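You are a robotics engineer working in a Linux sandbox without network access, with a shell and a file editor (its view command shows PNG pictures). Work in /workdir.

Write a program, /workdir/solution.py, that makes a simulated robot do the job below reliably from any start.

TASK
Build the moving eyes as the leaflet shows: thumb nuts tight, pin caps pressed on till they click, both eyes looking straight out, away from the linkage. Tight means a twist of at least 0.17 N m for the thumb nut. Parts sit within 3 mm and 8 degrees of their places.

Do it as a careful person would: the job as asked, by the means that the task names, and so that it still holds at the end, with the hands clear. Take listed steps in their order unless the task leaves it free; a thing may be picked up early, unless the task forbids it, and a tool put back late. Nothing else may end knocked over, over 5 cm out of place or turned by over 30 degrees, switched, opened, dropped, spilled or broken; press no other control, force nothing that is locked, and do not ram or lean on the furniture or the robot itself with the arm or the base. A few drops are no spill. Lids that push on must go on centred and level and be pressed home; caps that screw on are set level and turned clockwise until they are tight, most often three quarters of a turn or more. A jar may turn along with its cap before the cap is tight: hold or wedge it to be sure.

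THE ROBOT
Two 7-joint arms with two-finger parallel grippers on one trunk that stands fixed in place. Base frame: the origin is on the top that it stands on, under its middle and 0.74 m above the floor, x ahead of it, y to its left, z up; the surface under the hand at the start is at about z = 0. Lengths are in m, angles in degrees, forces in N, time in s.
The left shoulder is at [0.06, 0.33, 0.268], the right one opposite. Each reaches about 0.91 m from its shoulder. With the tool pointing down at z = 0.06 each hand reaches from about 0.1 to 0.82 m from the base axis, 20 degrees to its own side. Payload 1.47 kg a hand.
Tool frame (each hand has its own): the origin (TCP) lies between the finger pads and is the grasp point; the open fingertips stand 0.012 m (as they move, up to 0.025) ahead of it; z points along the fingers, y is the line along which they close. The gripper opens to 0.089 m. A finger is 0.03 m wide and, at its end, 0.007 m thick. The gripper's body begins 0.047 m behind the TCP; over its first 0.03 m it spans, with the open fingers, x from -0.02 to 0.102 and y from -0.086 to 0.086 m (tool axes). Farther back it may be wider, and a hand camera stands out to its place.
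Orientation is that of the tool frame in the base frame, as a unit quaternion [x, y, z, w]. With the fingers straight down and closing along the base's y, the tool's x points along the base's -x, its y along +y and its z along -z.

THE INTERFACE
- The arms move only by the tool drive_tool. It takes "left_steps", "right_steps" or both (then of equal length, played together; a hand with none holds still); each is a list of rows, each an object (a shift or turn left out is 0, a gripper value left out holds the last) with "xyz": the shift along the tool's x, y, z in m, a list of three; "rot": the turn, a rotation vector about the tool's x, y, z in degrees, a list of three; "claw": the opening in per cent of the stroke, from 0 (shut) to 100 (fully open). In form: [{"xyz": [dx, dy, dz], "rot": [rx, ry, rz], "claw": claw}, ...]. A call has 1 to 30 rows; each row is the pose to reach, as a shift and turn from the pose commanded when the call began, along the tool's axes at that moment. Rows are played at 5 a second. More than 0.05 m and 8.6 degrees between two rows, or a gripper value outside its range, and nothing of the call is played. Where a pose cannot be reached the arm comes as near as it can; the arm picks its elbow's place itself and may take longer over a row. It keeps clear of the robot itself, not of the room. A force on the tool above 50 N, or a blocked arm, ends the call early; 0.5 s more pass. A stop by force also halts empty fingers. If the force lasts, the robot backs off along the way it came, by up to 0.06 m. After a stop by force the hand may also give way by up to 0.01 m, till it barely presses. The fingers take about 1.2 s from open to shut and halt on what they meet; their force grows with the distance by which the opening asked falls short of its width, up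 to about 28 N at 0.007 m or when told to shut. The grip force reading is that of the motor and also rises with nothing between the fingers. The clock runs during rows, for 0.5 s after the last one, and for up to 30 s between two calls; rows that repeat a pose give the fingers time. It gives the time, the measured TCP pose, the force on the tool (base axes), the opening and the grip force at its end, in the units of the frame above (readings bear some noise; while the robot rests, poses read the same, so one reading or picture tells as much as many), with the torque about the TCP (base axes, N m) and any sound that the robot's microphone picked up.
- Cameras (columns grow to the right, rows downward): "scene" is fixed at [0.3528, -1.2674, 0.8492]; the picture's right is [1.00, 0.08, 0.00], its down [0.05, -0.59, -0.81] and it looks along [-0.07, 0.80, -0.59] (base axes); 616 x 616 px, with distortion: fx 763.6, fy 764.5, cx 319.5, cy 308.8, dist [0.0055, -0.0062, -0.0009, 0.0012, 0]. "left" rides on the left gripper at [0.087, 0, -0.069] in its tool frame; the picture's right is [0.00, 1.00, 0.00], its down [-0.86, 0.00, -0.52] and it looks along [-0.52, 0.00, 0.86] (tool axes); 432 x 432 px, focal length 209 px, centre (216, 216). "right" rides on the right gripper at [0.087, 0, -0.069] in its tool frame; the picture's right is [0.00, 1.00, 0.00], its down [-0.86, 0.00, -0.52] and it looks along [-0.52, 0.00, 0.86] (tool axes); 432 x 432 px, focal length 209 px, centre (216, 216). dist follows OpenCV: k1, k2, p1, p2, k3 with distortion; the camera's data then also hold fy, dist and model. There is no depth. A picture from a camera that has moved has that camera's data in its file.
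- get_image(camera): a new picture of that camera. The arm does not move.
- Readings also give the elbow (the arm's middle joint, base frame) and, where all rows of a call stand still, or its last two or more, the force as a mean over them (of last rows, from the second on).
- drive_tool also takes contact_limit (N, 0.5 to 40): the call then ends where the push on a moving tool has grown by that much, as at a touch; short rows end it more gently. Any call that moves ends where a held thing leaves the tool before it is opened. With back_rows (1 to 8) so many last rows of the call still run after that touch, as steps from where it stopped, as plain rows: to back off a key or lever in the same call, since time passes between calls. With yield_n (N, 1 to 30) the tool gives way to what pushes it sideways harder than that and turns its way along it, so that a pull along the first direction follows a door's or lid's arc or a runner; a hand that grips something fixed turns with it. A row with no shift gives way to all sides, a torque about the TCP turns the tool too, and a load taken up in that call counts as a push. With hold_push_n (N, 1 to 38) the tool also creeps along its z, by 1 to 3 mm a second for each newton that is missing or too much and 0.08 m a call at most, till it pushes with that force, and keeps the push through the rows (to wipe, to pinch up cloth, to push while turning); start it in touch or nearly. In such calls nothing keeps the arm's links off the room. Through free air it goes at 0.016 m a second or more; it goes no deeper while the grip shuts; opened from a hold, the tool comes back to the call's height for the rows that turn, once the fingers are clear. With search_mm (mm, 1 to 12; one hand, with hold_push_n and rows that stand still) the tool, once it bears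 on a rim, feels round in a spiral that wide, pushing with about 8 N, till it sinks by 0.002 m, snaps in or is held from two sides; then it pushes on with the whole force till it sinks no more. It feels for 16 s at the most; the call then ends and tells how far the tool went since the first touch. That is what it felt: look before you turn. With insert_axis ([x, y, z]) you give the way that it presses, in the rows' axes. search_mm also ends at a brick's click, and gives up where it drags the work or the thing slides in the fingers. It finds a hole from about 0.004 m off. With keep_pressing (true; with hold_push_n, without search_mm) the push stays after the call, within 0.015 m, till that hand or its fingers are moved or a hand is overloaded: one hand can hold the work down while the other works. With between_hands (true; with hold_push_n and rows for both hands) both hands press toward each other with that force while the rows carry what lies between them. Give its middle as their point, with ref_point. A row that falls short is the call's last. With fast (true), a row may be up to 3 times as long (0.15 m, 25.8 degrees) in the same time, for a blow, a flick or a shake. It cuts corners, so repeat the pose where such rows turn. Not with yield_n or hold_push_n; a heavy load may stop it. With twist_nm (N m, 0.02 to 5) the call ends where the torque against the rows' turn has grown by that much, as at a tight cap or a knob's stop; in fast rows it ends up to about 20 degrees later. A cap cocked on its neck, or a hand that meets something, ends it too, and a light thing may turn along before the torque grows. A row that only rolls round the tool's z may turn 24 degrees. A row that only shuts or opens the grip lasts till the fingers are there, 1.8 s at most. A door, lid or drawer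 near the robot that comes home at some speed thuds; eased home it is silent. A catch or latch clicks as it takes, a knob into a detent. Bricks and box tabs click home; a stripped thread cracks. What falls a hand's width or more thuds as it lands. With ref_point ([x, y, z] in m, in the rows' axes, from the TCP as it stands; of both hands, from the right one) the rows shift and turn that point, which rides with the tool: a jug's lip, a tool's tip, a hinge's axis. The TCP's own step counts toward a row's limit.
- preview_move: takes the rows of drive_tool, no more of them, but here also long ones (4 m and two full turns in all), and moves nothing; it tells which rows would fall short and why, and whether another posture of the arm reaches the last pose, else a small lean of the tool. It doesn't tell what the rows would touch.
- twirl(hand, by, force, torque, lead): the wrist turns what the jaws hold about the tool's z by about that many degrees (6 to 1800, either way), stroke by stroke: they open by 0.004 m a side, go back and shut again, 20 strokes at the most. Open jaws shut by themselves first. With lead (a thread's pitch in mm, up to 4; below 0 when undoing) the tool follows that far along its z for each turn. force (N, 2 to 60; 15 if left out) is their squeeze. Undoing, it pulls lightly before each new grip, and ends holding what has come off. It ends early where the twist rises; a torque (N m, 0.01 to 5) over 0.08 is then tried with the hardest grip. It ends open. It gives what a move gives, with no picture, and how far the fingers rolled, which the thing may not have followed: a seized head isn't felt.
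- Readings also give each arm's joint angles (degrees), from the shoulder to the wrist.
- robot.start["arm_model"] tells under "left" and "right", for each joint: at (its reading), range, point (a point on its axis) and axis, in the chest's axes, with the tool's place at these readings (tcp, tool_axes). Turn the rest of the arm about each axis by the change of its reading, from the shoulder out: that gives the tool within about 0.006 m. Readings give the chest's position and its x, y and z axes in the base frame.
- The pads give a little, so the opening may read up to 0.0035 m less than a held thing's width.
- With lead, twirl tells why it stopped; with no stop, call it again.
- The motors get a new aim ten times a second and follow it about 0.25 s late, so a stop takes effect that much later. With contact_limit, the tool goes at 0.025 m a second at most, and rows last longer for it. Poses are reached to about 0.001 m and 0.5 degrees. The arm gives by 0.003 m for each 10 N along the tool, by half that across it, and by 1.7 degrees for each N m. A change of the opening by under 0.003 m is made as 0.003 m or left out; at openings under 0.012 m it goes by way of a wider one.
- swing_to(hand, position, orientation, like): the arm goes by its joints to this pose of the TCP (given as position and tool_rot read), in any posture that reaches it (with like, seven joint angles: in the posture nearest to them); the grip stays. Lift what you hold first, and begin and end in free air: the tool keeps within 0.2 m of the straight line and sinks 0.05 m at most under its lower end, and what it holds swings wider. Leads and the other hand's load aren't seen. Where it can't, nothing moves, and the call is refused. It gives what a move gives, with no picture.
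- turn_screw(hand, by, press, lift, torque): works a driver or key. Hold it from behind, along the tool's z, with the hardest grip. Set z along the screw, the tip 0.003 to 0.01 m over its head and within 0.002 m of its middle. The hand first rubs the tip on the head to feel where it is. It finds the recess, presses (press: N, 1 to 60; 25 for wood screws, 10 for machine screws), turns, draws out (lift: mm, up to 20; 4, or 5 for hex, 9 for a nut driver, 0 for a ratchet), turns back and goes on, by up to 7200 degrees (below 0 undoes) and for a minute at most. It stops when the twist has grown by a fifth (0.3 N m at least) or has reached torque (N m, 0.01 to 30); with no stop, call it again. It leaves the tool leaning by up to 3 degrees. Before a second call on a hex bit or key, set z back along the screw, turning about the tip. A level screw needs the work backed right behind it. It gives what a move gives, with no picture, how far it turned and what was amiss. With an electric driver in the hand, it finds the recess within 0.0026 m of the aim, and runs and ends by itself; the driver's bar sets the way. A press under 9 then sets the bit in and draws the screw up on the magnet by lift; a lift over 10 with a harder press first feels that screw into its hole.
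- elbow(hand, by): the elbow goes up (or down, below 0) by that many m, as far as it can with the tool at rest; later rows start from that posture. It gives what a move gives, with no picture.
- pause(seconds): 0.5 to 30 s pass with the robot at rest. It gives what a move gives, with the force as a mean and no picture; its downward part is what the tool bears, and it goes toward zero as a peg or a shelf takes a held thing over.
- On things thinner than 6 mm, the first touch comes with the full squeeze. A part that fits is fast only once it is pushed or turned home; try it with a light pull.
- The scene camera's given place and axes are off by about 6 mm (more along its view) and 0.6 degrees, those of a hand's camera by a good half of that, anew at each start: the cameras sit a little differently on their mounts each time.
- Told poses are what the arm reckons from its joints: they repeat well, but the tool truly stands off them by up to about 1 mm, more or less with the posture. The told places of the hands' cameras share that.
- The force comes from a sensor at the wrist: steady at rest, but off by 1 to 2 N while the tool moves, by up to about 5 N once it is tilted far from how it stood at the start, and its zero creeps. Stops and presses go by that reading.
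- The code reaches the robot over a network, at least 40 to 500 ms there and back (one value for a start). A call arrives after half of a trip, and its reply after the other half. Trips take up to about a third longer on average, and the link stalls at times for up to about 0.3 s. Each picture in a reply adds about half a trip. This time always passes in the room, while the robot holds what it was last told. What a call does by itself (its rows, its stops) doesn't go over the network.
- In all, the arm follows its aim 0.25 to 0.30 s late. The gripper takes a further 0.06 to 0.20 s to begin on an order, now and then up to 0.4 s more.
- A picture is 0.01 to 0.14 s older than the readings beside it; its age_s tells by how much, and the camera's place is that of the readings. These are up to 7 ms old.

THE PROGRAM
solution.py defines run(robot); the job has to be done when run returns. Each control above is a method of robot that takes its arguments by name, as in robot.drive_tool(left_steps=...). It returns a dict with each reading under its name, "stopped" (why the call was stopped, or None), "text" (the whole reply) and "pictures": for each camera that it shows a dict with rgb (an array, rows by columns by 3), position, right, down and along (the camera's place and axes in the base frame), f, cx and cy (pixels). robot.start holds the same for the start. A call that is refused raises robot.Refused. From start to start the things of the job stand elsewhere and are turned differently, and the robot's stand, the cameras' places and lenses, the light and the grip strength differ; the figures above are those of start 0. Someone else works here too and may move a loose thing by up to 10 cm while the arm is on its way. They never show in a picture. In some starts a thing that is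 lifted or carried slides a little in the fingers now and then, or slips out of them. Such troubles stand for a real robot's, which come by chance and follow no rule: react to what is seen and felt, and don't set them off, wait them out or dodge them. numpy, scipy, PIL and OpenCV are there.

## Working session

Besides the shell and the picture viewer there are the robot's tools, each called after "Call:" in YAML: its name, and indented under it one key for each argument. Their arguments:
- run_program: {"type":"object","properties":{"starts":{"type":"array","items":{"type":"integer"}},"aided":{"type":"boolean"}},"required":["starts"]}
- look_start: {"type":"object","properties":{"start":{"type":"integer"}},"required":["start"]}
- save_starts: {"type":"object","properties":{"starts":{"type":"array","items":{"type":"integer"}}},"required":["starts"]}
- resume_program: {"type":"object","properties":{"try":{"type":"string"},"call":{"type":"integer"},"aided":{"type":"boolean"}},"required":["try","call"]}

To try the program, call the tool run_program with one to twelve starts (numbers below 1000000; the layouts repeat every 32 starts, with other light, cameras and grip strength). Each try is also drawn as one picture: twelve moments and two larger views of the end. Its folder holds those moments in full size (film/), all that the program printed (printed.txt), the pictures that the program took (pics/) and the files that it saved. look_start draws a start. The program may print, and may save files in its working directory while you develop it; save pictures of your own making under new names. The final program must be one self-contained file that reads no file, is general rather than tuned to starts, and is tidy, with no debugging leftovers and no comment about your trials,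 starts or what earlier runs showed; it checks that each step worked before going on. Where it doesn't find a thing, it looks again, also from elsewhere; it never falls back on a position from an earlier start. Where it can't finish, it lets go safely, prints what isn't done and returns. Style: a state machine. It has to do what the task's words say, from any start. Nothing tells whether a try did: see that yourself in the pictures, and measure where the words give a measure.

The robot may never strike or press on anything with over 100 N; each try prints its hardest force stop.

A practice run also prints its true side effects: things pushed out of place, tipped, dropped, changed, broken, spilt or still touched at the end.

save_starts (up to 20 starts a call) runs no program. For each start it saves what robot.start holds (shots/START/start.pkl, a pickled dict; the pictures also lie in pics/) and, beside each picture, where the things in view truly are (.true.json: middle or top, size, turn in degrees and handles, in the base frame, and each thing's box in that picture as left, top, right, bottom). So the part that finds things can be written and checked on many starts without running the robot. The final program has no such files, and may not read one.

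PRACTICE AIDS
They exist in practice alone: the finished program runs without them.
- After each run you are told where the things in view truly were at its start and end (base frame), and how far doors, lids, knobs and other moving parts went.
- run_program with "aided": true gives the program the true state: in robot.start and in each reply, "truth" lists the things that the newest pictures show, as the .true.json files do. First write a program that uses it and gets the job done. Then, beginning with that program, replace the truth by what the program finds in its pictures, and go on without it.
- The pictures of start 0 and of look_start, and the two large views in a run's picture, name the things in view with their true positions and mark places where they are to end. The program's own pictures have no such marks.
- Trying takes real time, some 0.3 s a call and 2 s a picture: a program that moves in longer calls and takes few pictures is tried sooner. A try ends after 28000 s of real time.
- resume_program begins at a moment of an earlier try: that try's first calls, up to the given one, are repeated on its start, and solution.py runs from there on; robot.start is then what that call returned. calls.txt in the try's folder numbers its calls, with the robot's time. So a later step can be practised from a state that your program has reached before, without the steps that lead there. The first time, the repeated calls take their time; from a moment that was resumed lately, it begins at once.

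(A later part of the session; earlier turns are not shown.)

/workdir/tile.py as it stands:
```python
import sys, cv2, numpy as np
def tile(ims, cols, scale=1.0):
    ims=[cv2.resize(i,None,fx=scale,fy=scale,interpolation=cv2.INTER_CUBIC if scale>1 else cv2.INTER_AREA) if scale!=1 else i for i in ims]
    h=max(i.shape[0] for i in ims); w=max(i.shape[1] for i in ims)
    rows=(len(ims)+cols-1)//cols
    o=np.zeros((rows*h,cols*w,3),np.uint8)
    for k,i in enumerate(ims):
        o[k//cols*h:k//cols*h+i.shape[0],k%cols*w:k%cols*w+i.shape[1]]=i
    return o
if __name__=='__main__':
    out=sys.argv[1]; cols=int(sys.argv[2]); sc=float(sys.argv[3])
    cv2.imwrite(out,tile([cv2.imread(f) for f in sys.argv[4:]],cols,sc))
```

```bash
cd /workdir && cat src/h_motion.py src/i_find.py src/j_table.py
```

```text
# ---------------------------------------------------------------- free-air motion

LAST_JOINT_ROOM = 12
VIA_HEIGHTS = (0.0, 0.09, 0.125, 0.17, 0.24, 0.33)


def joined(*sets):
    """Several sets of spheres as one."""
    return tuple(np.concatenate(column) for column in zip(*sets))


def thinned(corners, step=0.044, turn=8.0):
    """The way through these corners, in as few poses as the limits of a row allow."""
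    dense = [T for a, b in zip(corners, corners[1:]) for T in between(a, b, step / 4, turn / 4)]
    poses = [corners[0]]
    for T, after in zip(dense, dense[1:]):
        distance, angle = apart(poses[-1], after)
        if distance > step or angle > turn:
            poses.append(T)
    return poses[1:] + [corners[-1]]


def hand_gap(T, width, things, load=()):
    """The least gap between a hand at pose T, with the points of its load, and some (shape, pose)s."""
    points = carry(T, np.vstack([hand_points(round(width / MM)), np.reshape(load, (-1, 3))]))
    low, high = points.min(0) - 0.05, points.max(0) + 0.05
    gap = 0.05
    for shape, place in things:
        corners = carry(place, shape.corners)
        if (corners.max(0) > low).all() and (corners.min(0) < high).all():
            near = points[points[:, 2] < corners[:, 2].max() + gap]
            gap = min(gap, shape.distance(carry(inverse(place), near)).min(initial=1.0))
    return gap


class Mover:
    """Plans and drives ways that keep a hand, its load and its arm off what stands around."""

    def __init__(self, rig):
        self.rig = rig
        self.room = []
        self.clutter = []
        self.loads = {hand: np.zeros((0, 3)) for hand in HANDS}

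    def standing(self, hand):
        return joined(POLE, *self.rig.arms[hand].spheres(self.rig.joints(hand)))

    def column(self, hand):
        """The parts of an arm that cannot get out of the way, and the camera pole."""
        centres, radii = self.rig.arms[hand].spheres(self.rig.joints(hand))[0]
        return joined(POLE, (centres[:5], radii[:5]))

    def arm_gap(self, hand, joints, rival):
        """The least gap between an arm and the room, itself and a rival set of spheres."""
        inner, outer = self.rig.arms[hand].spheres(joints)
        gaps = [gap_between((inner[0][:6], inner[1][:6]), (outer[0][3:], outer[1][3:])),
                gap_between(joined(inner, outer), rival)]
        centres, radii = np.vstack([inner[0][6:], outer[0][:6]]), np.r_[inner[1][6:], outer[1][:6]]
        gaps += [(shape.distance(carry(inverse(place), centres)) - radii).min() for shape, place in self.room]
        return min(gaps)

    def ease(self, hand, T):
        """How easily the arm takes a pose: from 1 down to 0, and 0 where it cannot."""
        arm = self.rig.arms[hand]
        joints = arm.solve(T)
        if joints is None:
            return 0.0
        spare = arm.limits[6, 1] - abs(joints[6]) - LAST_JOINT_ROOM
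        gap = self.arm_gap(hand, joints, self.column(other(hand)))
        return float(np.clip(min(arm.slack(joints) / 20, spare / 25, gap / 0.04), 0, 1))

    def via(self, hand, T, height, drawn):
        """The pose lifted to a height and, if drawn, brought to an easy distance from the arm's base."""
        radius, bearing = self.rig.arms[hand].polar(carry(T, (0, 0, -0.25)))
        shift = np.clip(radius, 0.34, 0.52) - radius if drawn else 0.0
        bearing = math.radians(bearing)
        return flat(shift * math.cos(bearing), shift * math.sin(bearing), max(0.0, height - T[2, 3])) @ T

    def sweep(self, hand, first, last, radius):
        """Poses from first to last by an even turn of the joints, at midway that far out if a radius is given."""
        arm = self.rig.arms[hand]
        stations = [arm.track(self.rig.joints(hand), first, steps=20), arm.solve(last)]
        if stations[0] is None or stations[1] is None:
            return None
        if radius:
            halfway = (stations[0] + stations[1]) / 2
            middle = arm.chain(halfway)[0]
            middle[:3, 3] = carry(flat(*arm.shoulder[:2], max(first[2, 3], last[2, 3]), arm.polar(middle[:3, 3])[1]),
                                  (radius, 0, 0))
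            stations.insert(1, arm.track(halfway, middle, steps=20))
            if stations[1] is None:
                return None
        poses = []
        for a, b in zip(stations, stations[1:]):
            count = math.ceil(max(abs(b - a)[[0, 2, 6]].sum() / 12, abs(b - a).max() / 6, 1))
            poses += [arm.chain(a + (b - a) * k / count)[0] for k in range(1, count + 1)]
        return poses

    def ways(self, hand, goal):
        """Yields ways to the goal as lists of poses, the direct and low ones first."""
        start = self.rig.tool(hand)
        distance, angle = apart(start, goal)
        if distance < 0.15 and angle < 100:
            yield between(start, goal)
        lowest = min(start[2, 3], goal[2, 3])
        for height in sorted({max(height, lowest) for height in VIA_HEIGHTS}):
            for drawn, radius, lift in ((False, 0, 0), (False, 0.3, 0), (False, 0.42, 0), (True, 0, 0), (True, 0.3, 0),
                                        (True, 0, 0.07), (True, 0.3, 0.07), (True, 0.42, 0.07)):
                first, last = self.via(hand, start, height, drawn), self.via(hand, goal, height, drawn)
                poses = self.sweep(hand, first, last, radius) if height > lowest or not lift else None
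                if poses:
                    up, down = (raised(T, min(lift, via[2, 3] - T[2, 3])) for T, via in ((start, first), (goal, last)))
                    yield thinned([start, up, first, *poses, down, goal])

    def rehearse(self, hand, poses, rival):
        """The arm's joint angles along a way; None if it is out of reach or comes too near something."""
        arm, course = self.rig.arms[hand], [self.rig.joints(hand)]
        width, load, ends = self.rig.width(hand), self.loads[hand], (self.rig.tool(hand), poses[-1])
        groups = [(things, margin, np.array([hand_gap(T, width, things, load) for T in ends]))
                  for things, margin in ((self.room, 0.022), (self.clutter, 0.015))]
        slack, gap = min(0.0, arm.slack(course[0]) - 1), min(0.0, self.arm_gap(hand, course[0], rival) - 2 * MM)
        for T in poses:
            joints = arm.track(course[-1], T)
            if joints is None or arm.slack(joints) < slack or abs(joints[6]) > arm.limits[6, 1] - 1:
                return None
            away = np.array([apart(T, end)[0] for end in ends])
            if self.arm_gap(hand, joints, rival) < gap or any(
                    hand_gap(T, width, things, load) < min(margin, *(0.7 * gaps + 0.03 * away - MM))
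                    for things, margin, gaps in groups):
                return None
            course.append(joints)
        return course

    def travel(self, hand, goal, alone=False):
        """Takes the hand to a pose through free air; unless alone, the other arm makes room first."""
        rival = self.standing(other(hand)) if alone else self.column(other(hand))
        for attempt in range(2):
            tries = 0
            for poses in self.ways(hand, goal):
                course = self.rehearse(hand, poses, rival)
                if course is None:
                    continue
                if (alone or self.make_room(hand, course)) and (len(poses) < 3 or self.rig.in_reach(hand, poses)):
                    self.rig.follow(hand, poses)
                    self.raise_elbow(hand, 0.07)
                    return
                tries += 1
                if tries > 4:
                    break
            if attempt or not self.raise_elbow(hand, 0.02):
                raise NoWay(f"the {hand} hand has no way to {np.round(goal[:3, 3], 3)}")

    def make_room(self, hand, course):
        """Moves the other arm aside if it stands near this arm's course; tells whether the course is free."""
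        swept = joined(*[part for joints in course[::2] + course[-1:] for part in self.rig.arms[hand].spheres(joints)])
        idle, arm = other(hand), self.rig.arms[other(hand)]
        gap = gap_between(joined(*arm.spheres(self.rig.joints(idle))), swept)
        if gap > 0.05:
            return True
        options = []
        for T, spheres in self.waiting_poses(idle):
            room = gap_between(spheres, swept)
            if room > max(gap + 0.015, 0.01):
                options.append((min(room, 0.15) + 0.2 * min(abs(T[1, 3]), 0.55) - 0.1 * T[0, 3], T))
        for _, T in sorted(options, key=lambda option: -option[0])[:4]:
            try:
                self.travel(idle, T, alone=True)
                return True
            except NoWay:
                continue
        return gap > 0.005

    def waiting_poses(self, hand):
        """Yields folded, high poses of an arm, from facing inward round to where the room stops it."""
        arm, side = self.rig.arms[hand], 1 if hand == "left" else -1
        for height in (0.36, 0.52):
            for bearing in side * np.arange(-60, 101, 15):
                T = flat(*arm.shoulder[:2], 0, bearing) @ downward(0.29, 0, height, 180)
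                joints = arm.solve(T)
                if hand_gap(T, STROKE, self.room) < 0.03 or self.arm_gap(hand, joints, POLE) < 0.005:
                    if side * bearing > -40:
                        break
                else:
                    yield T, joined(*arm.spheres(joints))

    def raise_elbow(self, hand, allowed):
        """Brings an elbow that has drifted aside by more than allowed back upright; tells whether it did."""
        arm = self.rig.arms[hand]
        upright = arm.solve(self.rig.tool(hand))
        if upright is None:
            return False
        if np.linalg.norm(arm.chain(upright)[1][3] - arm.chain(self.rig.joints(hand))[1][3]) < allowed:
            return False
        try:
            self.rig.call("elbow", hand=hand, by=0.25)
        except Trouble:
            return False
        return True


# ---------------------------------------------------------------- finding the plate

ON_TABLE = spread(4, 4, 0.01, 0.01, 0.01, 5)


def table_grid(step, x0=-0.1, x1=0.9, y0=-0.7, y1=0.7, z=0.0):
    """Points over the table as an array of rows (y), columns (x) and coordinates."""
    x, y = np.meshgrid(np.arange(x0, x1, step), np.arange(y0, y1, step))
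    return np.dstack([x, y, np.full_like(x, z)])


def visible_share(view, T, room=()):
    """How much of the plate at pose T lies in a view's open part."""
    points = carry(T, table_grid(0.02, -0.11, 0.115, -0.08, 0.085, PLATE_TOP * MM).reshape(-1, 3))
    seen = view.unhidden(points, room) & (view.sample(view.blocked.astype(np.uint8), view.project(points)) == 0)
    return seen.mean()


def plate_guesses(view, room):
    """The poses at which the outline of the plate's top best matches a view."""
    step = 4 * MM
    grid = table_grid(step, z=PLATE_TOP * MM)
    pixels = view.project(grid)
    hidden = np.any([view.blocked] + [view.cover(*thing) for thing in room], axis=0)
    usable = view.inside(pixels) & (view.sample(hidden.astype(np.uint8), pixels) == 0)
    usable &= np.linalg.norm(grid - view.eye, axis=2) < 0.65
    colour = view.sample(cv2.GaussianBlur(view.colour, (0, 0), 0.8), pixels)
    dx, dy = (cv2.Sobel(colour, cv2.CV_32F, k, 1 - k, scale=1 / 8) for k in (1, 0))
    scale = ~grown(~usable, 1) / ((dx * dx + dy * dy).sum(2) + EDGE_CONTRAST ** 2)
    fields = [cv2.GaussianBlur((part.sum(2) * scale).astype(np.float32), (0, 0), 0.8) for part in (dx * dx - dy * dy, 2 * dx * dy)]
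    outline = mark(level(rectangle(-112.5, 112.5, -86.5, 86.5), 0))
    guesses = []
    for yaw in range(0, 180, 3):
        cells = np.round(carry(flat(yaw=yaw), outline[:, :3]) / step).astype(int) + 37
        angles = 2 * (np.arctan2(outline[:, 4], outline[:, 3]) + math.radians(yaw + 90))
        scores = 0
        for field, values in zip(fields, (np.cos(angles), np.sin(angles))):
            kernel = np.zeros((75, 75), np.float32)
            np.add.at(kernel, (cells[:, 1], cells[:, 0]), values)
            scores = scores + cv2.filter2D(field, -1, kernel, borderType=cv2.BORDER_CONSTANT)
        peak = np.unravel_index(scores.argmax(), scores.shape)
        guesses.append((scores[peak], flat(*grid[peak][:2], 0, yaw)))
    chosen = []
    for _, T in sorted(guesses, key=lambda guess: -guess[0]):
        if len(chosen) < 3 and all(apart(T, U)[0] > 0.02 or apart(T, U)[1] > 12 for U in chosen):
            chosen.append(T)
    return chosen


def find_plate(view, room, fitted=()):
    """The plate's pose from one view, or None; the fitted parts are given in its frame."""
    best, score = None, 0.55
    for guess, turn in itertools.product(plate_guesses(view, room), (0, 180)):
        if visible_share(view, guess, room) > 0.55:
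            T = guess @ turned(z=turn)
            others = [*room, *((part.kind.shape, T @ part.pose) for part in fitted)]
            T, _ = sweep([view], PLATE, T, 6 * MM, 2 * MM, (-2, 0, 2), others)
            T, support = fit([view], PLATE, T, spread(4, 4, 3, 0.3, 0.3, 3), others)
            if support > score:
                best, score = flat(*T[:2, 3], 0, yaw_of(T)), support
    return best


def calibrate(views, plate, room):
    """The camera's mount and the plate's pose that fit views from several sides; with the least support."""
    sigma = np.r_[spread(20, 20, 0.01, 0.01, 0.01, 5), spread(6, 6, 6, 0.7, 0.7, 0.7)]
    seen = []
    for view in views:
        T, _ = sweep([view], PLATE, plate, 15 * MM, 1.5 * MM, (-2, 0, 2), room)
        seen.append(fit([view], PLATE, T, spread(5, 5, 5, 0.5, 0.5, 3), room)[0])

    def misfit(step):
        moved = [view.camera @ nudge(step[6:]) @ inverse(view.camera) @ T for view, T in zip(views, seen)]
        errors = [step_between(plate @ nudge(step[:6]), T) / spread(0.4, 0.4, 0.6, 0.3, 0.3, 0.15) for T in moved]
        return np.concatenate(errors + [step / sigma])

    step = least_squares(misfit, np.zeros(12), x_scale=sigma, loss="soft_l1").x
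    plate, mount = plate @ nudge(step[:6]), views[0].mount @ nudge(step[6:])
    for reach in (2, 2, 1.5, 1.5, 1.5):
        normal, pull, supports = np.diag(1 / sigma ** 2), np.zeros(12), []
        for view in views:
            view.mount = mount
            offsets, clear, by_plate, by_camera, weights = match_edges(view, visible_edges(view, PLATE, plate, room), plate, reach)
            J, w = np.c_[by_plate, by_camera], weights * clear * robust(offsets, reach)
            normal, pull = normal + (J.T * w) @ J, pull + (J.T * w) @ offsets
            supports.append((weights * clear * np.exp(-(offsets / 1.2) ** 2)).sum() / weights.sum())
        step = np.linalg.solve(normal, pull)
        plate, mount = plate @ nudge(step[:6]), mount @ nudge(step[6:])
    return mount, flat(*plate[:2, 3], 0, yaw_of(plate)), min(supports)


# ---------------------------------------------------------------- the bare table and what stands on it

def pixel_grid(view):
    rows, columns = np.mgrid[:view.rgb.shape[0], :view.rgb.shape[1]]
    return np.dstack([columns, rows])


def in_front(view, floor):
    """A mask of the pixels that show the table's level, before the leaflets and not far off."""
    ground = view.on_level(pixel_grid(view), 0.0)
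    behind = carry(inverse(floor), ground)[..., 1]
    return (behind < -0.02) & (behind > -0.5) & (np.linalg.norm(ground - view.eye, axis=2) < 0.7) & ~view.blocked


def table_tint(views, floor):
    """The commonest tint before the leaflets, as a camera renders it."""
    tints = np.vstack([cv2.GaussianBlur(view.colour, (0, 0), 2)[in_front(view, floor)][:, 1:] for view in views])
    counts, *ticks = np.histogram2d(*tints.T, bins=100, range=[(-0.25, 0.25)] * 2)
    peak = np.unravel_index(ndimage.gaussian_filter(counts, 1).argmax(), counts.shape)
    return np.median(tints[np.linalg.norm(tints - [ticks[0][peak[0]], ticks[1][peak[1]]], axis=1) < 0.015], axis=0)


def smooth_table(view, tint, floor, hidden):
    """A mask of the wide, smooth stretches that have the table's tint."""
    slope = np.sqrt(cv2.GaussianBlur(view.slopes[..., 2], (0, 0), 0.7))
    likely = (np.linalg.norm(cv2.GaussianBlur(view.colour, (0, 0), 1.2)[..., 1:] - tint, axis=2) < 0.04) & ~hidden
    front = in_front(view, floor) & likely
    if not front.any():
        return front
    smooth = likely & (slope < 0.012 + 1.6 * np.median(slope[front]))
    labels, count = ndimage.label(grown(~grown(~smooth, 1), 1))
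    areas = np.bincount(labels[front], minlength=count + 1) * (view.eye[2] / view.f) ** 2
    areas[0] = 0
    return (areas > 0.003)[labels]


class Scene:
    """A view split into the bare table and the patches that stand out from it."""

    def __init__(self, view, tint, floor, hidden):
        self.view, self.hidden = view, hidden
        smooth = smooth_table(view, tint, floor, hidden)
        weighted = np.dstack([view.colour, np.ones(smooth.shape)]).astype(np.float32) * smooth[..., None]
        spread_out = sum(weight * cv2.GaussianBlur(weighted, (0, 0), size) for size, weight in ((4, 1), (20, 0.01)))
        self.contrast = view.colour - spread_out[..., :3] / np.maximum(spread_out[..., 3:], 1e-9)
        alike = np.linalg.norm(self.contrast * [1, 1.6, 1.6], axis=2) < 0.13
        self.table = ndimage.binary_propagation(smooth, mask=smooth | (alike & grown(smooth, 5) & ~hidden))

    def patches(self):
        """Yields a mask for each patch of a part's size that lies mostly amid the table."""
        rest = ndimage.binary_fill_holes(~self.table & ~self.hidden)
        labels, _ = ndimage.label(grown(~grown(~rest, 1), 1))
        for label, window in enumerate(ndimage.find_objects(labels), 1):
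            rows, columns = np.nonzero(labels[window] == label)
            points = self.view.on_level(np.c_[columns + window[1].start, rows + window[0].start], 0.008)
            if len(points) > 20 and 0.009 < np.ptp(points, axis=0).max() < 0.135:
                mask = labels == label
                if self.table[grown(mask, 4) & ~grown(mask, 2)].mean() > 0.45:
                    yield mask, points


def foot_line(views, tints, floor):
    """The floor frame, refined by where the bare table ends at the leaflets."""
    rims = []
    for view in views:
        scene = Scene(view, tints[view.hand], floor, view.blocked)
        points = view.on_level(pixel_grid(view)[grown(scene.table, 1) & ~scene.table & ~view.blocked], 0.0)
        rims.append(points[(abs(carry(inverse(floor), points)[:, 1]) < 0.03) & (np.linalg.norm(points - view.eye, axis=1) < 0.6)])
    refined, count = leaning_plane(np.vstack(rims), yaw_of(floor) + np.arange(-4, 4.1, 0.2), 1.5 * MM)
    return refined if count > 150 else floor


# ---------------------------------------------------------------- telling the parts

@dataclasses.dataclass(eq=False)
class Part:
    """A part as it was seen."""
    kind: Kind
    pose: np.ndarray
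    merit: float = 1.0      # how well its model matched, from 0 to 1
    range: float = 0.0      # how far it was from the camera

    @property
    def trust(self):
        return self.merit - 0.6 * self.range


def paint_misfit(kind, contrast):
    """How far a colour, given against the table's, lies from a kind's paint; a glint bleaches metal."""
    paint, (darkest, lightest) = np.array(kind.paint[:2]), kind.paint[2:]
    glint = contrast[0] > 0.3 and kind in (NUT, STRAP)
    share = np.clip(contrast[1:] @ paint / (paint @ paint + 1e-9), 0.0 if glint else 0.4, 1.5)
    return max(np.linalg.norm(contrast[1:] - share * paint), 0.5 * (darkest - contrast[0]), 0.5 * (contrast[0] - lightest))


def toward_iris(view, T, others=()):
    """An eyeball's pose, turned about its own axis to where the picture shows the green iris."""
    ball = EYE.shape.solids[0]
    around, up = np.meshgrid(np.radians(np.arange(0, 360, 3)), np.radians(np.arange(-30, 80, 3)))
    normals = np.dstack([np.cos(up) * np.cos(around), np.cos(up) * np.sin(around), np.sin(up)]).reshape(-1, 3)
    points = carry(T, ball.centre + ball.radius * normals)
    sight = view.eye - points
    facing = (normals @ T[:3, :3].T * sight).sum(1) / np.linalg.norm(sight, axis=1)
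    weights = np.cos(up).ravel() * facing * (facing > 0.2) * view.unhidden(points, others)
    if not weights.any():
        return T
    colour = view.sample(view.colour, view.project(points))
    colour = colour - np.median(colour[weights > 0], axis=0)
    iris = np.clip(np.maximum(-colour[:, 1] / 0.08, -colour[:, 0] - 0.3), 0, 1) - 0.4
    turns = np.arange(0, 360, 2)
    gazes = np.c_[np.cos(np.radians(turns)), np.sin(np.radians(turns)), np.zeros(len(turns))]
    scores = (gazes @ normals.T > 0.85) @ (weights * iris) - 0.01 * gazes @ unit(carry(inverse(T), view.eye))
    return T @ turned(z=turns[scores.argmax()])


def recognise(scene, mask, points):
    """The part that best explains a patch, or None."""
    view, best = scene.view, None
    _, sides, heading = cv2.minAreaRect((points[:, :2] / MM).astype(np.float32))
    heading += 90 * (sides[1] > sides[0])
    for kind in KINDS:
        length = np.ptp(kind.shape.corners[:, 0]) / MM
        if paint_misfit(kind, scene.contrast[mask].mean(0)) > 0.075 or not 0.6 * length < max(sides) < 1.2 * length + 28:
            continue
        middle = view.on_level([columns.mean(), rows.mean()], 0.4 * kind.height)
        turns = (0,) if kind.round else (-9, -4, 0, 4, 9, 171, 176, 180, 184, 189)[:10 // len(kind.like)]
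        T, _ = sweep([view], kind.shape, flat(*middle[:2], 0, heading), 7.5 * MM, 1.5 * MM, turns)
        T, support = fit([view], kind.shape, T, ON_TABLE)
        if kind is CRANK:
            T, support = fit([view], kind.shape, sweep([view], kind.shape, T, MM, 0.5 * MM, range(0, 360, 8))[0], ON_TABLE)
        elif kind is EYE:
            T, support = fit([view], kind.shape, toward_iris(view, T), ON_TABLE)
        cover = view.cover(kind.shape, T)
        overlap = (cover & mask).sum() / ((cover & ~scene.hidden) | mask).sum()
        merit = support * overlap * (cover & ~scene.hidden).sum() / max(cover.sum(), 1)
        if best is None or merit > best.merit:
            best = Part(kind, flat(*T[:2, 3], 0, yaw_of(T)), merit, np.linalg.norm(view.eye - T[:3, 3]))
    return best
```

```bash
cd /workdir && cat src/k_bench.py rec.py ev.py err.py show.py
```

```text
# ---------------------------------------------------------------- what is known of the bench

class Relief:
    """How high unknown things may stand on the table, carved down by each picture. It serves as a shape."""
    STEP = 0.01

    def __init__(self, floor, feet):
        self.cells = table_grid(self.STEP, -0.2, 0.95, -0.85, 0.85)
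        self.levels = np.arange(0, 0.235, self.STEP)
        self.corners = np.array([self.cells[0, 0], self.cells[-1, -1] + UP * self.levels[-1]])
        self.bare = np.zeros(self.cells.shape[:2], bool)
        self.clear = np.zeros((len(self.levels),) + self.bare.shape, bool)
        self.clear[0] = carry(inverse(floor), self.cells)[..., 1] > -0.015
        for foot in feet:
            self.clear[0] |= np.linalg.norm(self.cells[..., :2] - foot[:2], axis=2) < 0.095
        self.field = None

    def carve(self, view, table, known):
        """Clears the space through which the view sees the table or things of known shape."""
        unknown = grown(~grown(table | known, 1), 1)
        passed = grown(~grown(unknown, 6), 6)
        pixels = view.project(self.cells)
        self.bare |= view.inside(pixels) & (view.sample(table.astype(np.uint8), pixels) > 0)
        for clear, z in zip(self.clear, self.levels):
            pixels = view.project(self.cells + UP * z)
            clear |= view.inside(pixels) & (view.sample(passed.astype(np.uint8), pixels) > 0)
        self.field = None

    def distance(self, points):
        """How far each point lies from anything unknown."""
        if self.field is None:
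            free = np.logical_or.accumulate(self.clear, axis=0)
            self.field = (ndimage.distance_transform_edt(np.pad(free, ((0, 6), (0, 0), (0, 0)), constant_values=True)) - 0.7) * self.STEP
        return ndimage.map_coordinates(self.field, ((points - self.cells[0, 0]) / self.STEP).T[::-1], order=1, mode="nearest")


class Bench:
    """The leaflets, the plate, the parts fitted to it and those that lie loose."""

    def __init__(self, floor, tints, feet):
        self.floor, self.tints = floor, tints
        self.relief = Relief(floor, feet)
        self.along = np.arange(-1.5, 1.5, 4 * MM)
        self.gaps = np.zeros((8, len(self.along)), bool)
        self.room = self.fixtures()
        self.plate = None
        self.fitted = {}
        self.loose = []

    def fixtures(self):
        """The wall, the pole's foot and the leaflets; these stand wherever the table was not seen through their plane."""
        labels, _ = ndimage.label(self.gaps.sum(0) < 2)
        runs = [self.along[window] / MM for window, in ndimage.find_objects(labels)]
        boards = [board_shape(run[0] - 3, run[-1] + 3) for run in runs if run[-1] - run[0] > 100]
        return [(shape, self.floor) for shape in boards + [wall_shape()]] + [POLE_FOOT]

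    def assembly(self, but=None):
        """The plate and the fitted parts as (shape, pose)s."""
        if self.plate is None:
            return []
        return [(PLATE, self.plate)] + [(part.kind.shape, self.plate @ part.pose)
                                        for name, part in self.fitted.items() if name != but]

    def top(self):
        """The height of the plate with what is fitted to it."""
        return max(carry(T, shape.corners)[:, 2].max() for shape, T in self.assembly())

    def around(self, but=None):
        """All that stands on the table but the leaflets and the assembly."""
        return [(self.relief, np.eye(4))] + [(part.kind.shape, part.pose) for part in self.loose if part is not but]

    def clutter(self):
        """All that a hand has to pass over, with a block for the assembly."""
        block = [] if self.plate is None else [(Shape([box(-113, 113, -87, 87, 0, self.top() / MM)]), self.plate)]
        return self.around() + block

    def seat(self, step):
        """A step's place in the plate's frame, as the parts that bear it were last seen."""
        frames = [self.fitted[name].pose if name in self.fitted else np.eye(4) for name, _, _ in step.points]
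        points = np.array([carry(T, (x * MM, y * MM, 0))[:2] for T, (_, x, y) in zip(frames, step.points)])
        dx, dy = points[-1] - points[0]
        yaw = math.degrees(math.atan2(dy, dx)) if len(points) > 1 else yaw_of(frames[0])
        return flat(*points.mean(0), step.z * MM, yaw + step.turn)

    def take_in(self, view, held=()):
        """Updates the loose parts, the relief and the leaflets' ends from a view; returns the parts that it shows."""
        known = np.any([np.zeros_like(view.blocked)] + [view.cover(*thing, 4) for thing in self.assembly()], axis=0)
        blocked = np.any([view.blocked] + [view.cover(*thing, 6) for thing in held], axis=0)
        scene = Scene(view, self.tints[view.hand], self.floor, known | blocked)
        for part in list(self.loose):
            cover = view.cover(part.kind.shape, part.pose)
            if cover.sum() > 60 and scene.table[cover].mean() > 0.5:
                self.loose.remove(part)
        shown = [recognise(scene, *patch) for patch in scene.patches()]
        shown = [self.note(part) for part in shown if part and part.merit > 0.36 and part.range < 0.62]
        for part in self.loose:
            known |= view.cover(part.kind.shape, part.pose, 3)
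        self.relief.carve(view, scene.table, known & ~blocked)
        heights = np.linspace(0.015, 0.12, len(self.gaps))[:, None]
        plane = np.dstack(np.broadcast_arrays(self.along, heights / math.tan(math.radians(BOARD_LEAN)), heights))
        pixels = view.project(carry(self.floor, plane))
        self.gaps |= view.inside(pixels) & (view.sample(scene.table.astype(np.uint8), pixels) > 0)
        self.room = self.fixtures()
        return shown

    def note(self, seen):
        """Enters a sighting, unless a better one of that spot is known; returns the entry that stands."""
        rivals = [part for part in self.loose if part.kind.shape.distance(
            carry(inverse(part.pose), [seen.pose[:3, 3] + UP * 4 * MM]))[0] < 0.008 or apart(part.pose, seen.pose)[0] < 0.018]
        best = max(rivals, key=lambda part: part.trust, default=None)
        if best and best.trust > seen.trust and not (seen.merit > 0.5 and seen.range < 0.26):
            return best
        self.loose = [part for part in self.loose if part not in rivals] + [seen]
        return seen

    def follow_plate(self, views, held=()):
        """Measures the plate anew, also where it has been moved; tells whether it was seen."""
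        for moved in (False, True):
            guess = find_plate(views[-1], [*self.room, *held], self.fitted.values()) if moved else self.plate
            if guess is None:
                break
            guess = flat(*guess[:2, 3], 0, yaw_of(guess))
            others = [*self.room, *held, *((part.kind.shape, guess @ part.pose) for part in self.fitted.values())]
            T, _ = sweep(views, PLATE, guess, 4 * MM, MM, (-1, 0, 1), others)
            T, support = fit(views, PLATE, T, spread(3, 3, 0.7, 0.15, 0.15, 2), others)
            if support > 0.5:
                self.plate = T
                return True
        return False

    def follow_part(self, name, views, held=()):
        """Measures a fitted part anew, within the play that it has; returns the share of its edges found."""
        part = self.fitted[name]
        others = [*self.assembly(but=name), *held]
        sigma = spread(0.8, 0.8, 0.01, 0.01, 0.01, 0.01 if part.kind.like is ANY_TURN else 3)
        T, support = fit(views, part.kind.shape, self.plate @ part.pose, sigma, others)
        if support > 0.4:
            part.pose = inverse(self.plate) @ T
        return support

# ---- development recorder
import pickle as _pickle, time as _time, traceback as _tb
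LOG=[]; TAG=['']; EXTRA={}; EVENTS=[]; JOB=[None]
np.set_printoptions(precision=4,suppress=True,linewidth=200)
_view_of=Rig.view_of
def _rec_view(self,hand,picture):
    v=_view_of(self,hand,picture); j=JOB[0]
    LOG.append(dict(tag=TAG[0],hand=hand,pic=dict(picture),tool=v.tool,mount=v.mount,width=v.width,robot=v.robot,t=self.state['t'],truth=getattr(self.robot,'truth',None),n=getattr(self.robot,'n',0),before=_snap(j)))
    v.index=len(LOG)-1
    return v
Rig.view_of=_rec_view
def _snap(j):
    if j is None or j.bench is None: return None
    b=j.bench; m=j.move
    return dict(plate=b.plate,fitted={k:p.pose.copy() for k,p in b.fitted.items()},loose=[(p.kind.name,p.pose.copy(),p.merit,p.range) for p in b.loose],in_hand=j.in_hand,step=j.step and j.step.name,
        move=m and dict(kind=m.part.kind.name,pose=m.part.pose.copy(),hand=m.hand,hold=m.hold,turn=m.turn,lean=m.lean,seat_turn=m.seat_turn,spot=m.spot,score=m.score),
        room=[(s.corners[:,0].min(),s.corners[:,0].max()) for s,_ in b.room[:-2]],mounts=dict(j.rig.mounts),tools={h:j.rig.tool(h) for h in HANDS})
class Proxy:
    def __init__(s,r):
        s._r=r; s.start=r.start; s.Refused=r.Refused; s.truth=r.start.get('truth'); s.n=0; s.calls=[]
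    def __getattr__(s,name):
        f=getattr(s._r,name)
        def g(**k):
            o=f(**k); s.n+=1
            if o.get('truth'): s.truth=o['truth']
            s.calls.append((s.n,name,k,{a:b for a,b in o.items() if a!='pictures'},TAG[0]))
            return o
        return g
def _wrap(name):
    f=getattr(Job,name)
    def g(self):
        TAG[0]=f"{STEPS.index(self.step) if self.step else 17}:{name}"; t0=_time.time(); c0=_time.process_time(); n0=self.rig.robot.n; out=None
        try:
            out=f(self); return out
        except Exception as e:
            out=repr(e); raise
        finally: EVENTS.append(dict(tag=TAG[0],out=str(out),n0=n0,n=self.rig.robot.n,real=_time.time()-t0,cpu=_time.process_time()-c0,t=self.rig.state['t'],views=len(LOG),snap=_snap(self)))
    setattr(Job,name,g)
for _s in State:
    if _s.name!='END': _wrap(_s.name.lower())
_print=print; PRINTS=[]
def print(*a):
    t=' '.join(map(str,a)); PRINTS.append((TAG[0],t))
    if not t.endswith('is in its place.') or ',' in t: _print(t[:150])
def run(robot):
    p=Proxy(robot); t0=_time.time()
    try:
        JOB[0]=Job(p); JOB[0].run()
    finally:
        j=JOB[0]
        if j and j.bench: EXTRA.update(floor=j.bench.floor,tints=j.bench.tints,clear=np.packbits(j.bench.relief.clear),bare=j.bench.relief.bare,gaps=j.bench.gaps)
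        _pickle.dump(dict(views=LOG,calls=p.calls,events=EVENTS,prints=PRINTS,start={k:v for k,v in robot.start.items() if k!='pictures'},extra=EXTRA),open('log.pkl','wb'))
        _print(f'real {_time.time()-t0:.0f}s robot {j.rig.state["t"]:.0f}s calls {p.n} pics {len(LOG)}')
import sys,re,pickle,glob
import numpy as np
d=glob.glob('runs/'+sys.argv[1]+'*')[0]; pat=sys.argv[2] if len(sys.argv)>2 else '.'; full=len(sys.argv)>3
D=pickle.load(open(d+'/log.pkl','rb')); t=0;v0=0
for e in D['events']:
    if re.search(pat,e['tag']):
        m=e['snap'] and e['snap']['move']
        x=f" {m['hand'][0]} turn{m['turn']} lean{m['lean']} hold{m['hold']} st{m['seat_turn']} sc{m['score']:.2f} {m['pose'][:2,3].round(3)} {'' if m['spot'] is None else m['spot'][:2,3].round(2)}" if m and 'choose' in e['tag'] else ''
        print(f"{e['tag']} n{e['n0']}-{e['n']} v{v0}-{e['views']} real{e['real']:.0f} cpu{e['cpu']:.0f} dt{e['t']-t:.0f}{x}",e['out'] if not e['out'].startswith('State') else '')
        if full:
            for c in D['calls']:
                if e['n0']<c[0]<=e['n'] and c[1] not in('get_image','preview_move'):
                    h='left' if 'left_steps' in c[2] or c[2].get('hand')=='left' else 'right'; r=c[3]
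                    print('   ',c[0],c[1][:5],h[0],{k:(len(v) if 'steps' in k else v) for k,v in c[2].items() if k!='hand'},np.array(r[h+'_position']).round(4),'F',r[h+'_ft_force'],'w',r[h+'_grip_width'],r['stopped'] or '',r.get('heard',''))
    t=e['t']; v0=e['views']
import sys,re
from dev import *
d=glob.glob('runs/'+sys.argv[1]+'*')[0]; V,D=load(d); pat=sys.argv[2]
KN={k.name:k for k in KINDS}
def after(i):
    # snapshot after view i was used
    for e in D['events']:
        if e['views']>i: return e['snap']
def nearest(v,kind,T):
    c=[t for t in v.truth or [] if NAMES.get(t['name']) is kind]
    if not c: return None
    t=min(c,key=lambda t:np.linalg.norm(np.array(t['centre'][:2])-T[:2,3])); return tpose(t)
def diff(A,B,per=360): return f"{(A[:3,3]-B[:3,3])*1000} {wrap(yaw_of(A)-yaw_of(B),per):.1f}"
np.set_printoptions(precision=1,suppress=True)
ims=[]
if __name__=='__main__':
  for v in V:
    if not re.search(pat,v.tag): continue
    s=after(v.index); out=f"{v.index} {v.tag} {v.hand[0]}"
    P=[tpose(t) for t in v.truth or [] if 'plate' in t['name']]
    if P: out+=f" plate {diff(s['plate'],P[0])} tilt{tilt_of(s['plate']):.2f}"
    items=[(PLATE,s['plate'])]
    if s['in_hand'] is not None:
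        k=KN[s['move']['kind']]; T=v.tool@s['in_hand']; U=nearest(v,k,T); items=[(k.shape,T)]+items
        if U is not None: out+=f" | held {diff(T,U,360/len(k.like))} inhand {s['in_hand'][:3,3]*1000}"
    for name,T in s['fitted'].items():
        st=[x for x in STEPS if x.name==name][0]; items.append((st.kind.shape,s['plate']@T))
        U=nearest(v,st.kind,s['plate']@T)
        if U is not None and (len(sys.argv)>3 and re.search(sys.argv[3],name)): out+=f" | {name} {diff(s['plate']@T,U,360/len(st.kind.like))}"
    print(out)
    im=overlay(v,items,s=4,crop='auto',size=400) if s['in_hand'] is not None else overlay(v,items,s=400/432)
    im=cv2.resize(im,(400,400)); cv2.putText(im,f'{v.index} {v.tag}',(4,390),0,0.55,(0,255,255),1); ims.append(im)
  cv2.imwrite('tmp/a.png',tile(ims[:15],5,1))
import sys,re
from dev import *
V,D=load(sys.argv[1]); pat=sys.argv[2]; cols=int(sys.argv[3]) if len(sys.argv)>3 else 4; sc=float(sys.argv[4]) if len(sys.argv)>4 else 1
ims=[]
for v in V:
    if re.search(pat,v.tag) or re.fullmatch(pat,'#%d'%v.index):
        im=(255*(v.rgb[:360,:,::-1]/220.).clip(0,1)**0.7).astype(np.uint8).copy()
        cv2.putText(im,f'{v.index} {v.tag}',(4,350),0,0.55,(0,255,255),1); ims.append(im)
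cv2.imwrite('tmp/a.png',tile(ims[:24],cols,sc))
```

```bash
cd /workdir && cat dev.py && ls runs | tail -12 && ls runs/020_start18 runs/020_start18/film && python3 ev.py 020_start3 '^0:(approach|grasp|carry|aim|insert|release|verify)' full
```

```text
from k import *
import pickle,time
from tile import tile
np.set_printoptions(precision=3,suppress=True,linewidth=200)
MOUNT0=pose((0.0867,0,-0.0694),np.array([[0,1,0],unit([-0.856,0,-0.517]),unit([-0.517,0,0.856])]).T)
def mkview(e,mount=MOUNT0,src='tool'):
    p=e['pic']; C=pose(p['position'],Rotation.from_matrix(np.array([p['right'],p['down'],p['along']]).T).as_matrix())
    T=C@inverse(MOUNT0)
    if src=='tool': T[:3,3]=e['tools'][e['hand']][:3,3]
    return View(p,T,mount,e['widths'][e['hand']])
def overlay(v,items,s=3,crop=None,size=None,gain=0.7):
    im=(255*(v.rgb[...,::-1]/230.).clip(0,1)**gain).astype(np.uint8)
    pts=[]
    for k,(shape,T) in enumerate(items):
        sm=visible_edges(v,shape,T,items[:k]+items[k+1:]); pts.append(v.project(carry(T,sm[:,:3])))
    if crop=='auto':
        P=v.project(carry(items[0][1],items[0][0].corners)); c=(P.min(0)+P.max(0))/2; r=(P.max(0)-P.min(0)).max()/2*1.15+5
        size=size or 300; s=size/2/r; o=c-r; W=H=size
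    else: o=np.array([-.5,-.5]); W=int(432*s); H=int(360*s)
    im=cv2.warpAffine(im,np.array([[s,0,-s*o[0]],[0,s,-s*o[1]]]),(W,H),flags=cv2.INTER_CUBIC)
    for k,P in enumerate(pts):
        for p in (P-o)*s: cv2.circle(im,(int(p[0]*8),int(p[1]*8)),8,[(0,255,0),(255,0,255),(255,255,0)][min(k,2)],-1,cv2.LINE_AA,3)
    return im
def bundle(groups,builder,params,free,fitmount=True,psig=2.0,its=(6,5,4,3,3,2,2,2,1.5,1.5,1.5,1.5),tsig=None,vsig=None):
    """groups: list of [views,T]; each has own pose. Shared mount per call."""
    P=dict(params); P0=dict(params); G=len(groups); nf=len(free)
    tsig=spread(10,10,2,0.3,0.3,10) if tsig is None else tsig
    T0=[g[1].copy() for g in groups]
    for reach in its:
        sh=builder(**P); shs=[builder(**{**P,k:P[k]+1e-3}) for k in free]
        n=nf+6+6*G; A=np.zeros((n,n)); b=np.zeros(n); stats=[]
        for gi,g in enumerate(groups):
            for v in g[0]:
                T=g[1]; eye=carry(inverse(T),v.eye); S=sh.samples(eye); idx=np.flatnonzero(sh.facing(S,eye))
                idx=idx[v.unhidden(carry(T,S[idx,:3]),g[2] if len(g)>2 else ())]; idx=idx[~sh.hides(eye,S[idx,:3],-0.12e-3)]
                if not len(idx): continue
                r,Js,Jc,w,c=match_edges(v,S[idx],T,reach)
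                J=np.zeros((len(r),n))
                for j,s2 in enumerate(shs):
                    S2=s2.samples(eye)
                    if len(S2)==len(S): J[:,j]=((S2[idx,:3]-S[idx,:3])*Js[:,:3]).sum(1)/1e-3
                if fitmount: J[:,nf:nf+6]=Jc
                J[:,nf+6+6*gi:nf+12+6*gi]=Js
                ww=w*c*robust(r,reach); A+=(J.T*ww)@J; b+=(J.T*ww)@r; stats.append((np.sqrt((w*c*r*r).sum()/(w*c).sum()),(w*c*np.exp(-(r/1.2)**2)).sum()/w.sum()))
            sl=slice(nf+6+6*gi,nf+12+6*gi); A[sl,sl]+=np.diag(1/tsig**2); b[sl]-=step_between(T0[gi],g[1])/tsig**2
        A[:nf,:nf]+=np.eye(nf)/psig**2; b[:nf]-=np.array([P[k]-P0[k] for k in free])/psig**2
        A[nf:nf+6,nf:nf+6]+=np.diag(1/spread(3,3,3,1,1,1)**2)
        d=np.linalg.solve(A,b)
        for j,k in enumerate(free): P[k]+=d[j]
        for gi,g in enumerate(groups):
            g[1]=g[1]@nudge(d[nf+6+6*gi:nf+12+6*gi])
            for v in g[0]: v.mount=v.mount@nudge(d[nf:nf+6])
    sd=np.sqrt(np.diag(np.linalg.inv(A)))
    print(' '.join(f'{k}={P[k]:.2f}({sd[j]:.2f})' for j,k in enumerate(free))); print('rms,support',np.mean(stats,0))
    return P
def tri(obs):
    A=np.zeros((3,3));b=np.zeros(3)
    for v,p in obs:
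        d=unit(v.rays(np.array(p,float))); M=np.eye(3)-np.outer(d,d); A+=M; b+=M@v.eye
    return np.linalg.solve(A,b)
import glob
def load(d):
    D=pickle.load(open(glob.glob(d+'/log.pkl')[0],'rb')); V=[]
    for i,e in enumerate(D['views']):
        v=View(e['pic'],e['hand'],e['tool'],e['mount'],e['width'],e['robot']); v.tag=e['tag']; v.truth=e['truth']; v.t=e['t']; v.n=e['n']; v.index=i; V.append(v)
    return V,D
NAMES={'gear motor':MOTOR,'motor strap':STRAP,'thumb nut':NUT,'white spacer':SPACER,'blue eye lever':LEVER,'orange crank wheel':CRANK,'red tie bar':TIE,'green link':LINK,'pin cap':CAP,'eyeball':EYE}
def tpose(t):
    return flat(t['centre'][0],t['centre'][1],t['foot_top_z'][0],t['yaw']-90*(t['name'] in('eyeball','orange crank wheel')))
def all_truth(V):
    T=[]
    for v in V:
        for t in v.truth or []:
            if not any(u['name']==t['name'] and np.hypot(u['centre'][0]-t['centre'][0],u['centre'][1]-t['centre'][1])<0.003 for u in T): T.append(t)
    return T
SURVEYS=sorted(glob.glob('runs/014_*'))+['runs/012_start0','runs/012_start15']
014_start5
014_start6
014_start9
015_start18
016_start18
017_start18
018_start13
019_start18
020_start18
020_start21
020_start3
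020_start7
runs/020_start18:
calls.txt
film
film.png
log.pkl
pics
printed.txt
solution.py

runs/020_start18/film:
00_0s.png
01_41s.png
02_81s.png
03_111s.png
04_167s.png
05_241s.png
06_359s.png
07_516s.png
08_722s.png
09_850s.png
10_995s.png
11_1106s.png
0:approach n88-92 v28-29 real6 cpu0 dt7 
    90 drive l {'left_steps': 19} [ 0.311  -0.3602  0.11  ] F [0.5, 0.2, -0.1] w 0.0887  
    91 drive l {'left_steps': 1} [ 0.3109 -0.3601  0.1098] F [0.3, 0.3, -0.1] w 0.0396  
0:grasp n92-97 v29-30 real8 cpu0 dt8 
    93 drive l {'left_steps': 3} [ 0.3106 -0.3627  0.0797] F [0.5, -0.1, -0.2] w 0.0396  
    94 drive l {'left_steps': 13, 'contact_limit': 6} [ 0.3119 -0.3619  0.0345] F [0.7, 0.1, -0.3] w 0.0396  
    96 drive l {'left_steps': 1} [ 0.3119 -0.362   0.0346] F [0.8, -0.1, -0.4] w 0.0281  
    97 drive l {'left_steps': 3} [ 0.3117 -0.3624  0.065 ] F [0.5, 0.2, -0.7] w 0.0281  
0:carry n97-105 v30-31 real13 cpu0 dt9 
    99 drive r {'right_steps': 9} [ 0.3506 -0.3295  0.52  ] F [0.4, -0.2, 0.3] w 0.0887  
    101 drive r {'right_steps': 4} [ 0.3406 -0.256   0.5206] F [-0.1, -0.2, 0.3] w 0.0887  
    103 drive l {'left_steps': 15} [ 0.3998 -0.173   0.0976] F [0.6, 0.3, -0.9] w 0.0281  
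    104 elbow l {'by': 0.25} [ 0.3991 -0.1733  0.0974] F [0.7, 0.2, -0.7] w 0.0281  
0:aim n105-108 v31-32 real5 cpu0 dt3 
    106 drive l {'left_steps': 6} [ 0.4187 -0.1577  0.0565] F [0.7, 0.2, -0.6] w 0.0281  
    108 drive l {'left_steps': 3} [ 0.4195 -0.1592  0.0536] F [0.8, 0.2, -0.7] w 0.0281  
0:insert n108-111 v32-32 real35 cpu0 dt20 
    109 drive l {'left_steps': 5, 'contact_limit': 5} [ 0.4192 -0.1592  0.0506] F [1.1, -0.3, 0.4] w 0.0281 stopped in row 4 (left hand): the force on the tool changed by as much as was asked; the commanded pose now lies on the row's line, as far along as the tool got 
    110 drive l {'left_steps': 5, 'hold_push_n': 12, 'search_mm': 3} [ 0.4209 -0.1611  0.0466] F [0.0, 1.8, 5.9] w 0.0281  
    111 drive l {'left_steps': 3} [ 0.4184 -0.158   0.0595] F [0.7, 0.0, -0.9] w 0.0281  
0:carry n111-113 v32-33 real3 cpu0 dt2 
    112 drive l {'left_steps': 4} [ 0.4015 -0.1775  0.0973] F [0.5, 0.4, -1.0] w 0.0281  
0:aim n113-116 v33-34 real5 cpu0 dt3 
    114 drive l {'left_steps': 6} [ 0.4197 -0.1603  0.0558] F [0.8, 0.1, -1.0] w 0.0281  
    116 drive l {'left_steps': 3} [ 0.4187 -0.1604  0.054 ] F [0.8, 0.5, -0.8] w 0.0281  
0:insert n116-118 v34-34 real35 cpu0 dt18 
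    117 drive l {'left_steps': 5, 'contact_limit': 5} [ 0.4187 -0.1601  0.0519] F [0.7, 0.5, 0.4] w 0.0281 stopped in row 3 (left hand): the force on the tool changed by as much as was asked; the commanded pose now lies on the row's line, as far along as the tool got 
    118 drive l {'left_steps': 5, 'hold_push_n': 12, 'search_mm': 3} [ 0.4227 -0.1623  0.0462] F [0.3, -4.3, 6.4] w 0.0284  
0:release n118-120 v34-34 real5 cpu0 dt4 
    119 drive l {'left_steps': 1} [ 0.4225 -0.1621  0.0462] F [0.7, 0.4, -0.3] w 0.0356  
    120 drive l {'left_steps': 4} [ 0.423  -0.1571  0.0892] F [0.8, 0.6, -0.2] w 0.0356  
0:verify n120-121 v34-35 real1 cpu0 dt0 
```

```bash
cd /workdir && python3 err.py 020_start3 '^(0:(grasp|carry|aim|verify)|1:grasp)' motor
```

```text
29 0:grasp l plate [-0.   1.6  0.2] 0.6 tilt0.04 | held [ 1.4  0.1 -0.1] 0.2 inhand [-3.4  0.  34.7]
30 0:carry l plate [-0.4 -0.9 -0.1] 0.6 tilt0.01 | held [ 0.4 -0.2 -0.4] 0.1 inhand [-3.6  0.7 34.8]
31 0:aim l plate [-0.  -1.4  0.2] 0.5 tilt0.04 | held [-1.2  0.3 -0.3] 1.0 inhand [-5.   0.4 34.6]
32 0:carry l plate [-0.7 -0.5  0.1] 0.3 tilt0.02 | held [-0.8  1.7  1.5] 1.1 inhand [-6.1  0.1 34.3]
33 0:aim l plate [-0.3 -0.6  0.1] 0.4 tilt0.03 | held [0.3 0.7 1.1] 1.0 inhand [-4.8  0.1 34.5]
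34 0:verify l plate [-0.5 -0.7  0.2] 0.3 tilt0.00 | motor [-3.9  3.4  0.2] 0.9
36 1:grasp l plate [-0.5 -0.7  0.2] 0.3 tilt0.00 | motor [-3.9  3.4  0.2] 0.9
39 1:grasp l plate [-0.5 -0.7  0.2] 0.3 tilt0.00 | motor [-3.9  3.4  0.2] 0.9
42 1:grasp l plate [-0.5 -0.7  0.2] 0.3 tilt0.00 | motor [-3.9  3.4  0.2] 0.9
45 1:grasp l plate [-0.5 -0.7  0.2] 0.3 tilt0.00 | motor [-3.9  3.4  0.2] 0.9
48 1:grasp l plate [-0.5 -0.7  0.2] 0.3 tilt0.00 | motor [-3.9  3.4  0.2] 0.9
51 1:grasp l plate [-0.5 -0.7  0.2] 0.3 tilt0.00 | motor [-3.9  3.4  0.2] 0.9
54 1:grasp l plate [-0.5 -0.7  0.2] 0.3 tilt0.00 | motor [-3.9  3.4  0.2] 0.9
57 1:grasp l plate [-0.5 -0.7  0.2] 0.3 tilt0.00 | motor [-3.9  3.4  0.2] 0.9
60 1:grasp l plate [-0.5 -0.7  0.2] 0.3 tilt0.00 | motor [-3.9  3.4  0.2] 0.9
63 1:grasp l plate [-0.5 -0.7  0.2] 0.3 tilt0.00 | motor [-3.9  3.4  0.2] 0.9
66 1:grasp l plate [-0.5 -0.7  0.2] 0.3 tilt0.00 | motor [-3.9  3.4  0.2] 0.9
69 1:grasp l plate [-0.5 -0.7  0.2] 0.3 tilt0.00 | motor [-3.9  3.4  0.2] 0.9
72 1:grasp l plate [-0.5 -0.7  0.2] 0.3 tilt0.00 | motor [-3.9  3.4  0.2] 0.9
```

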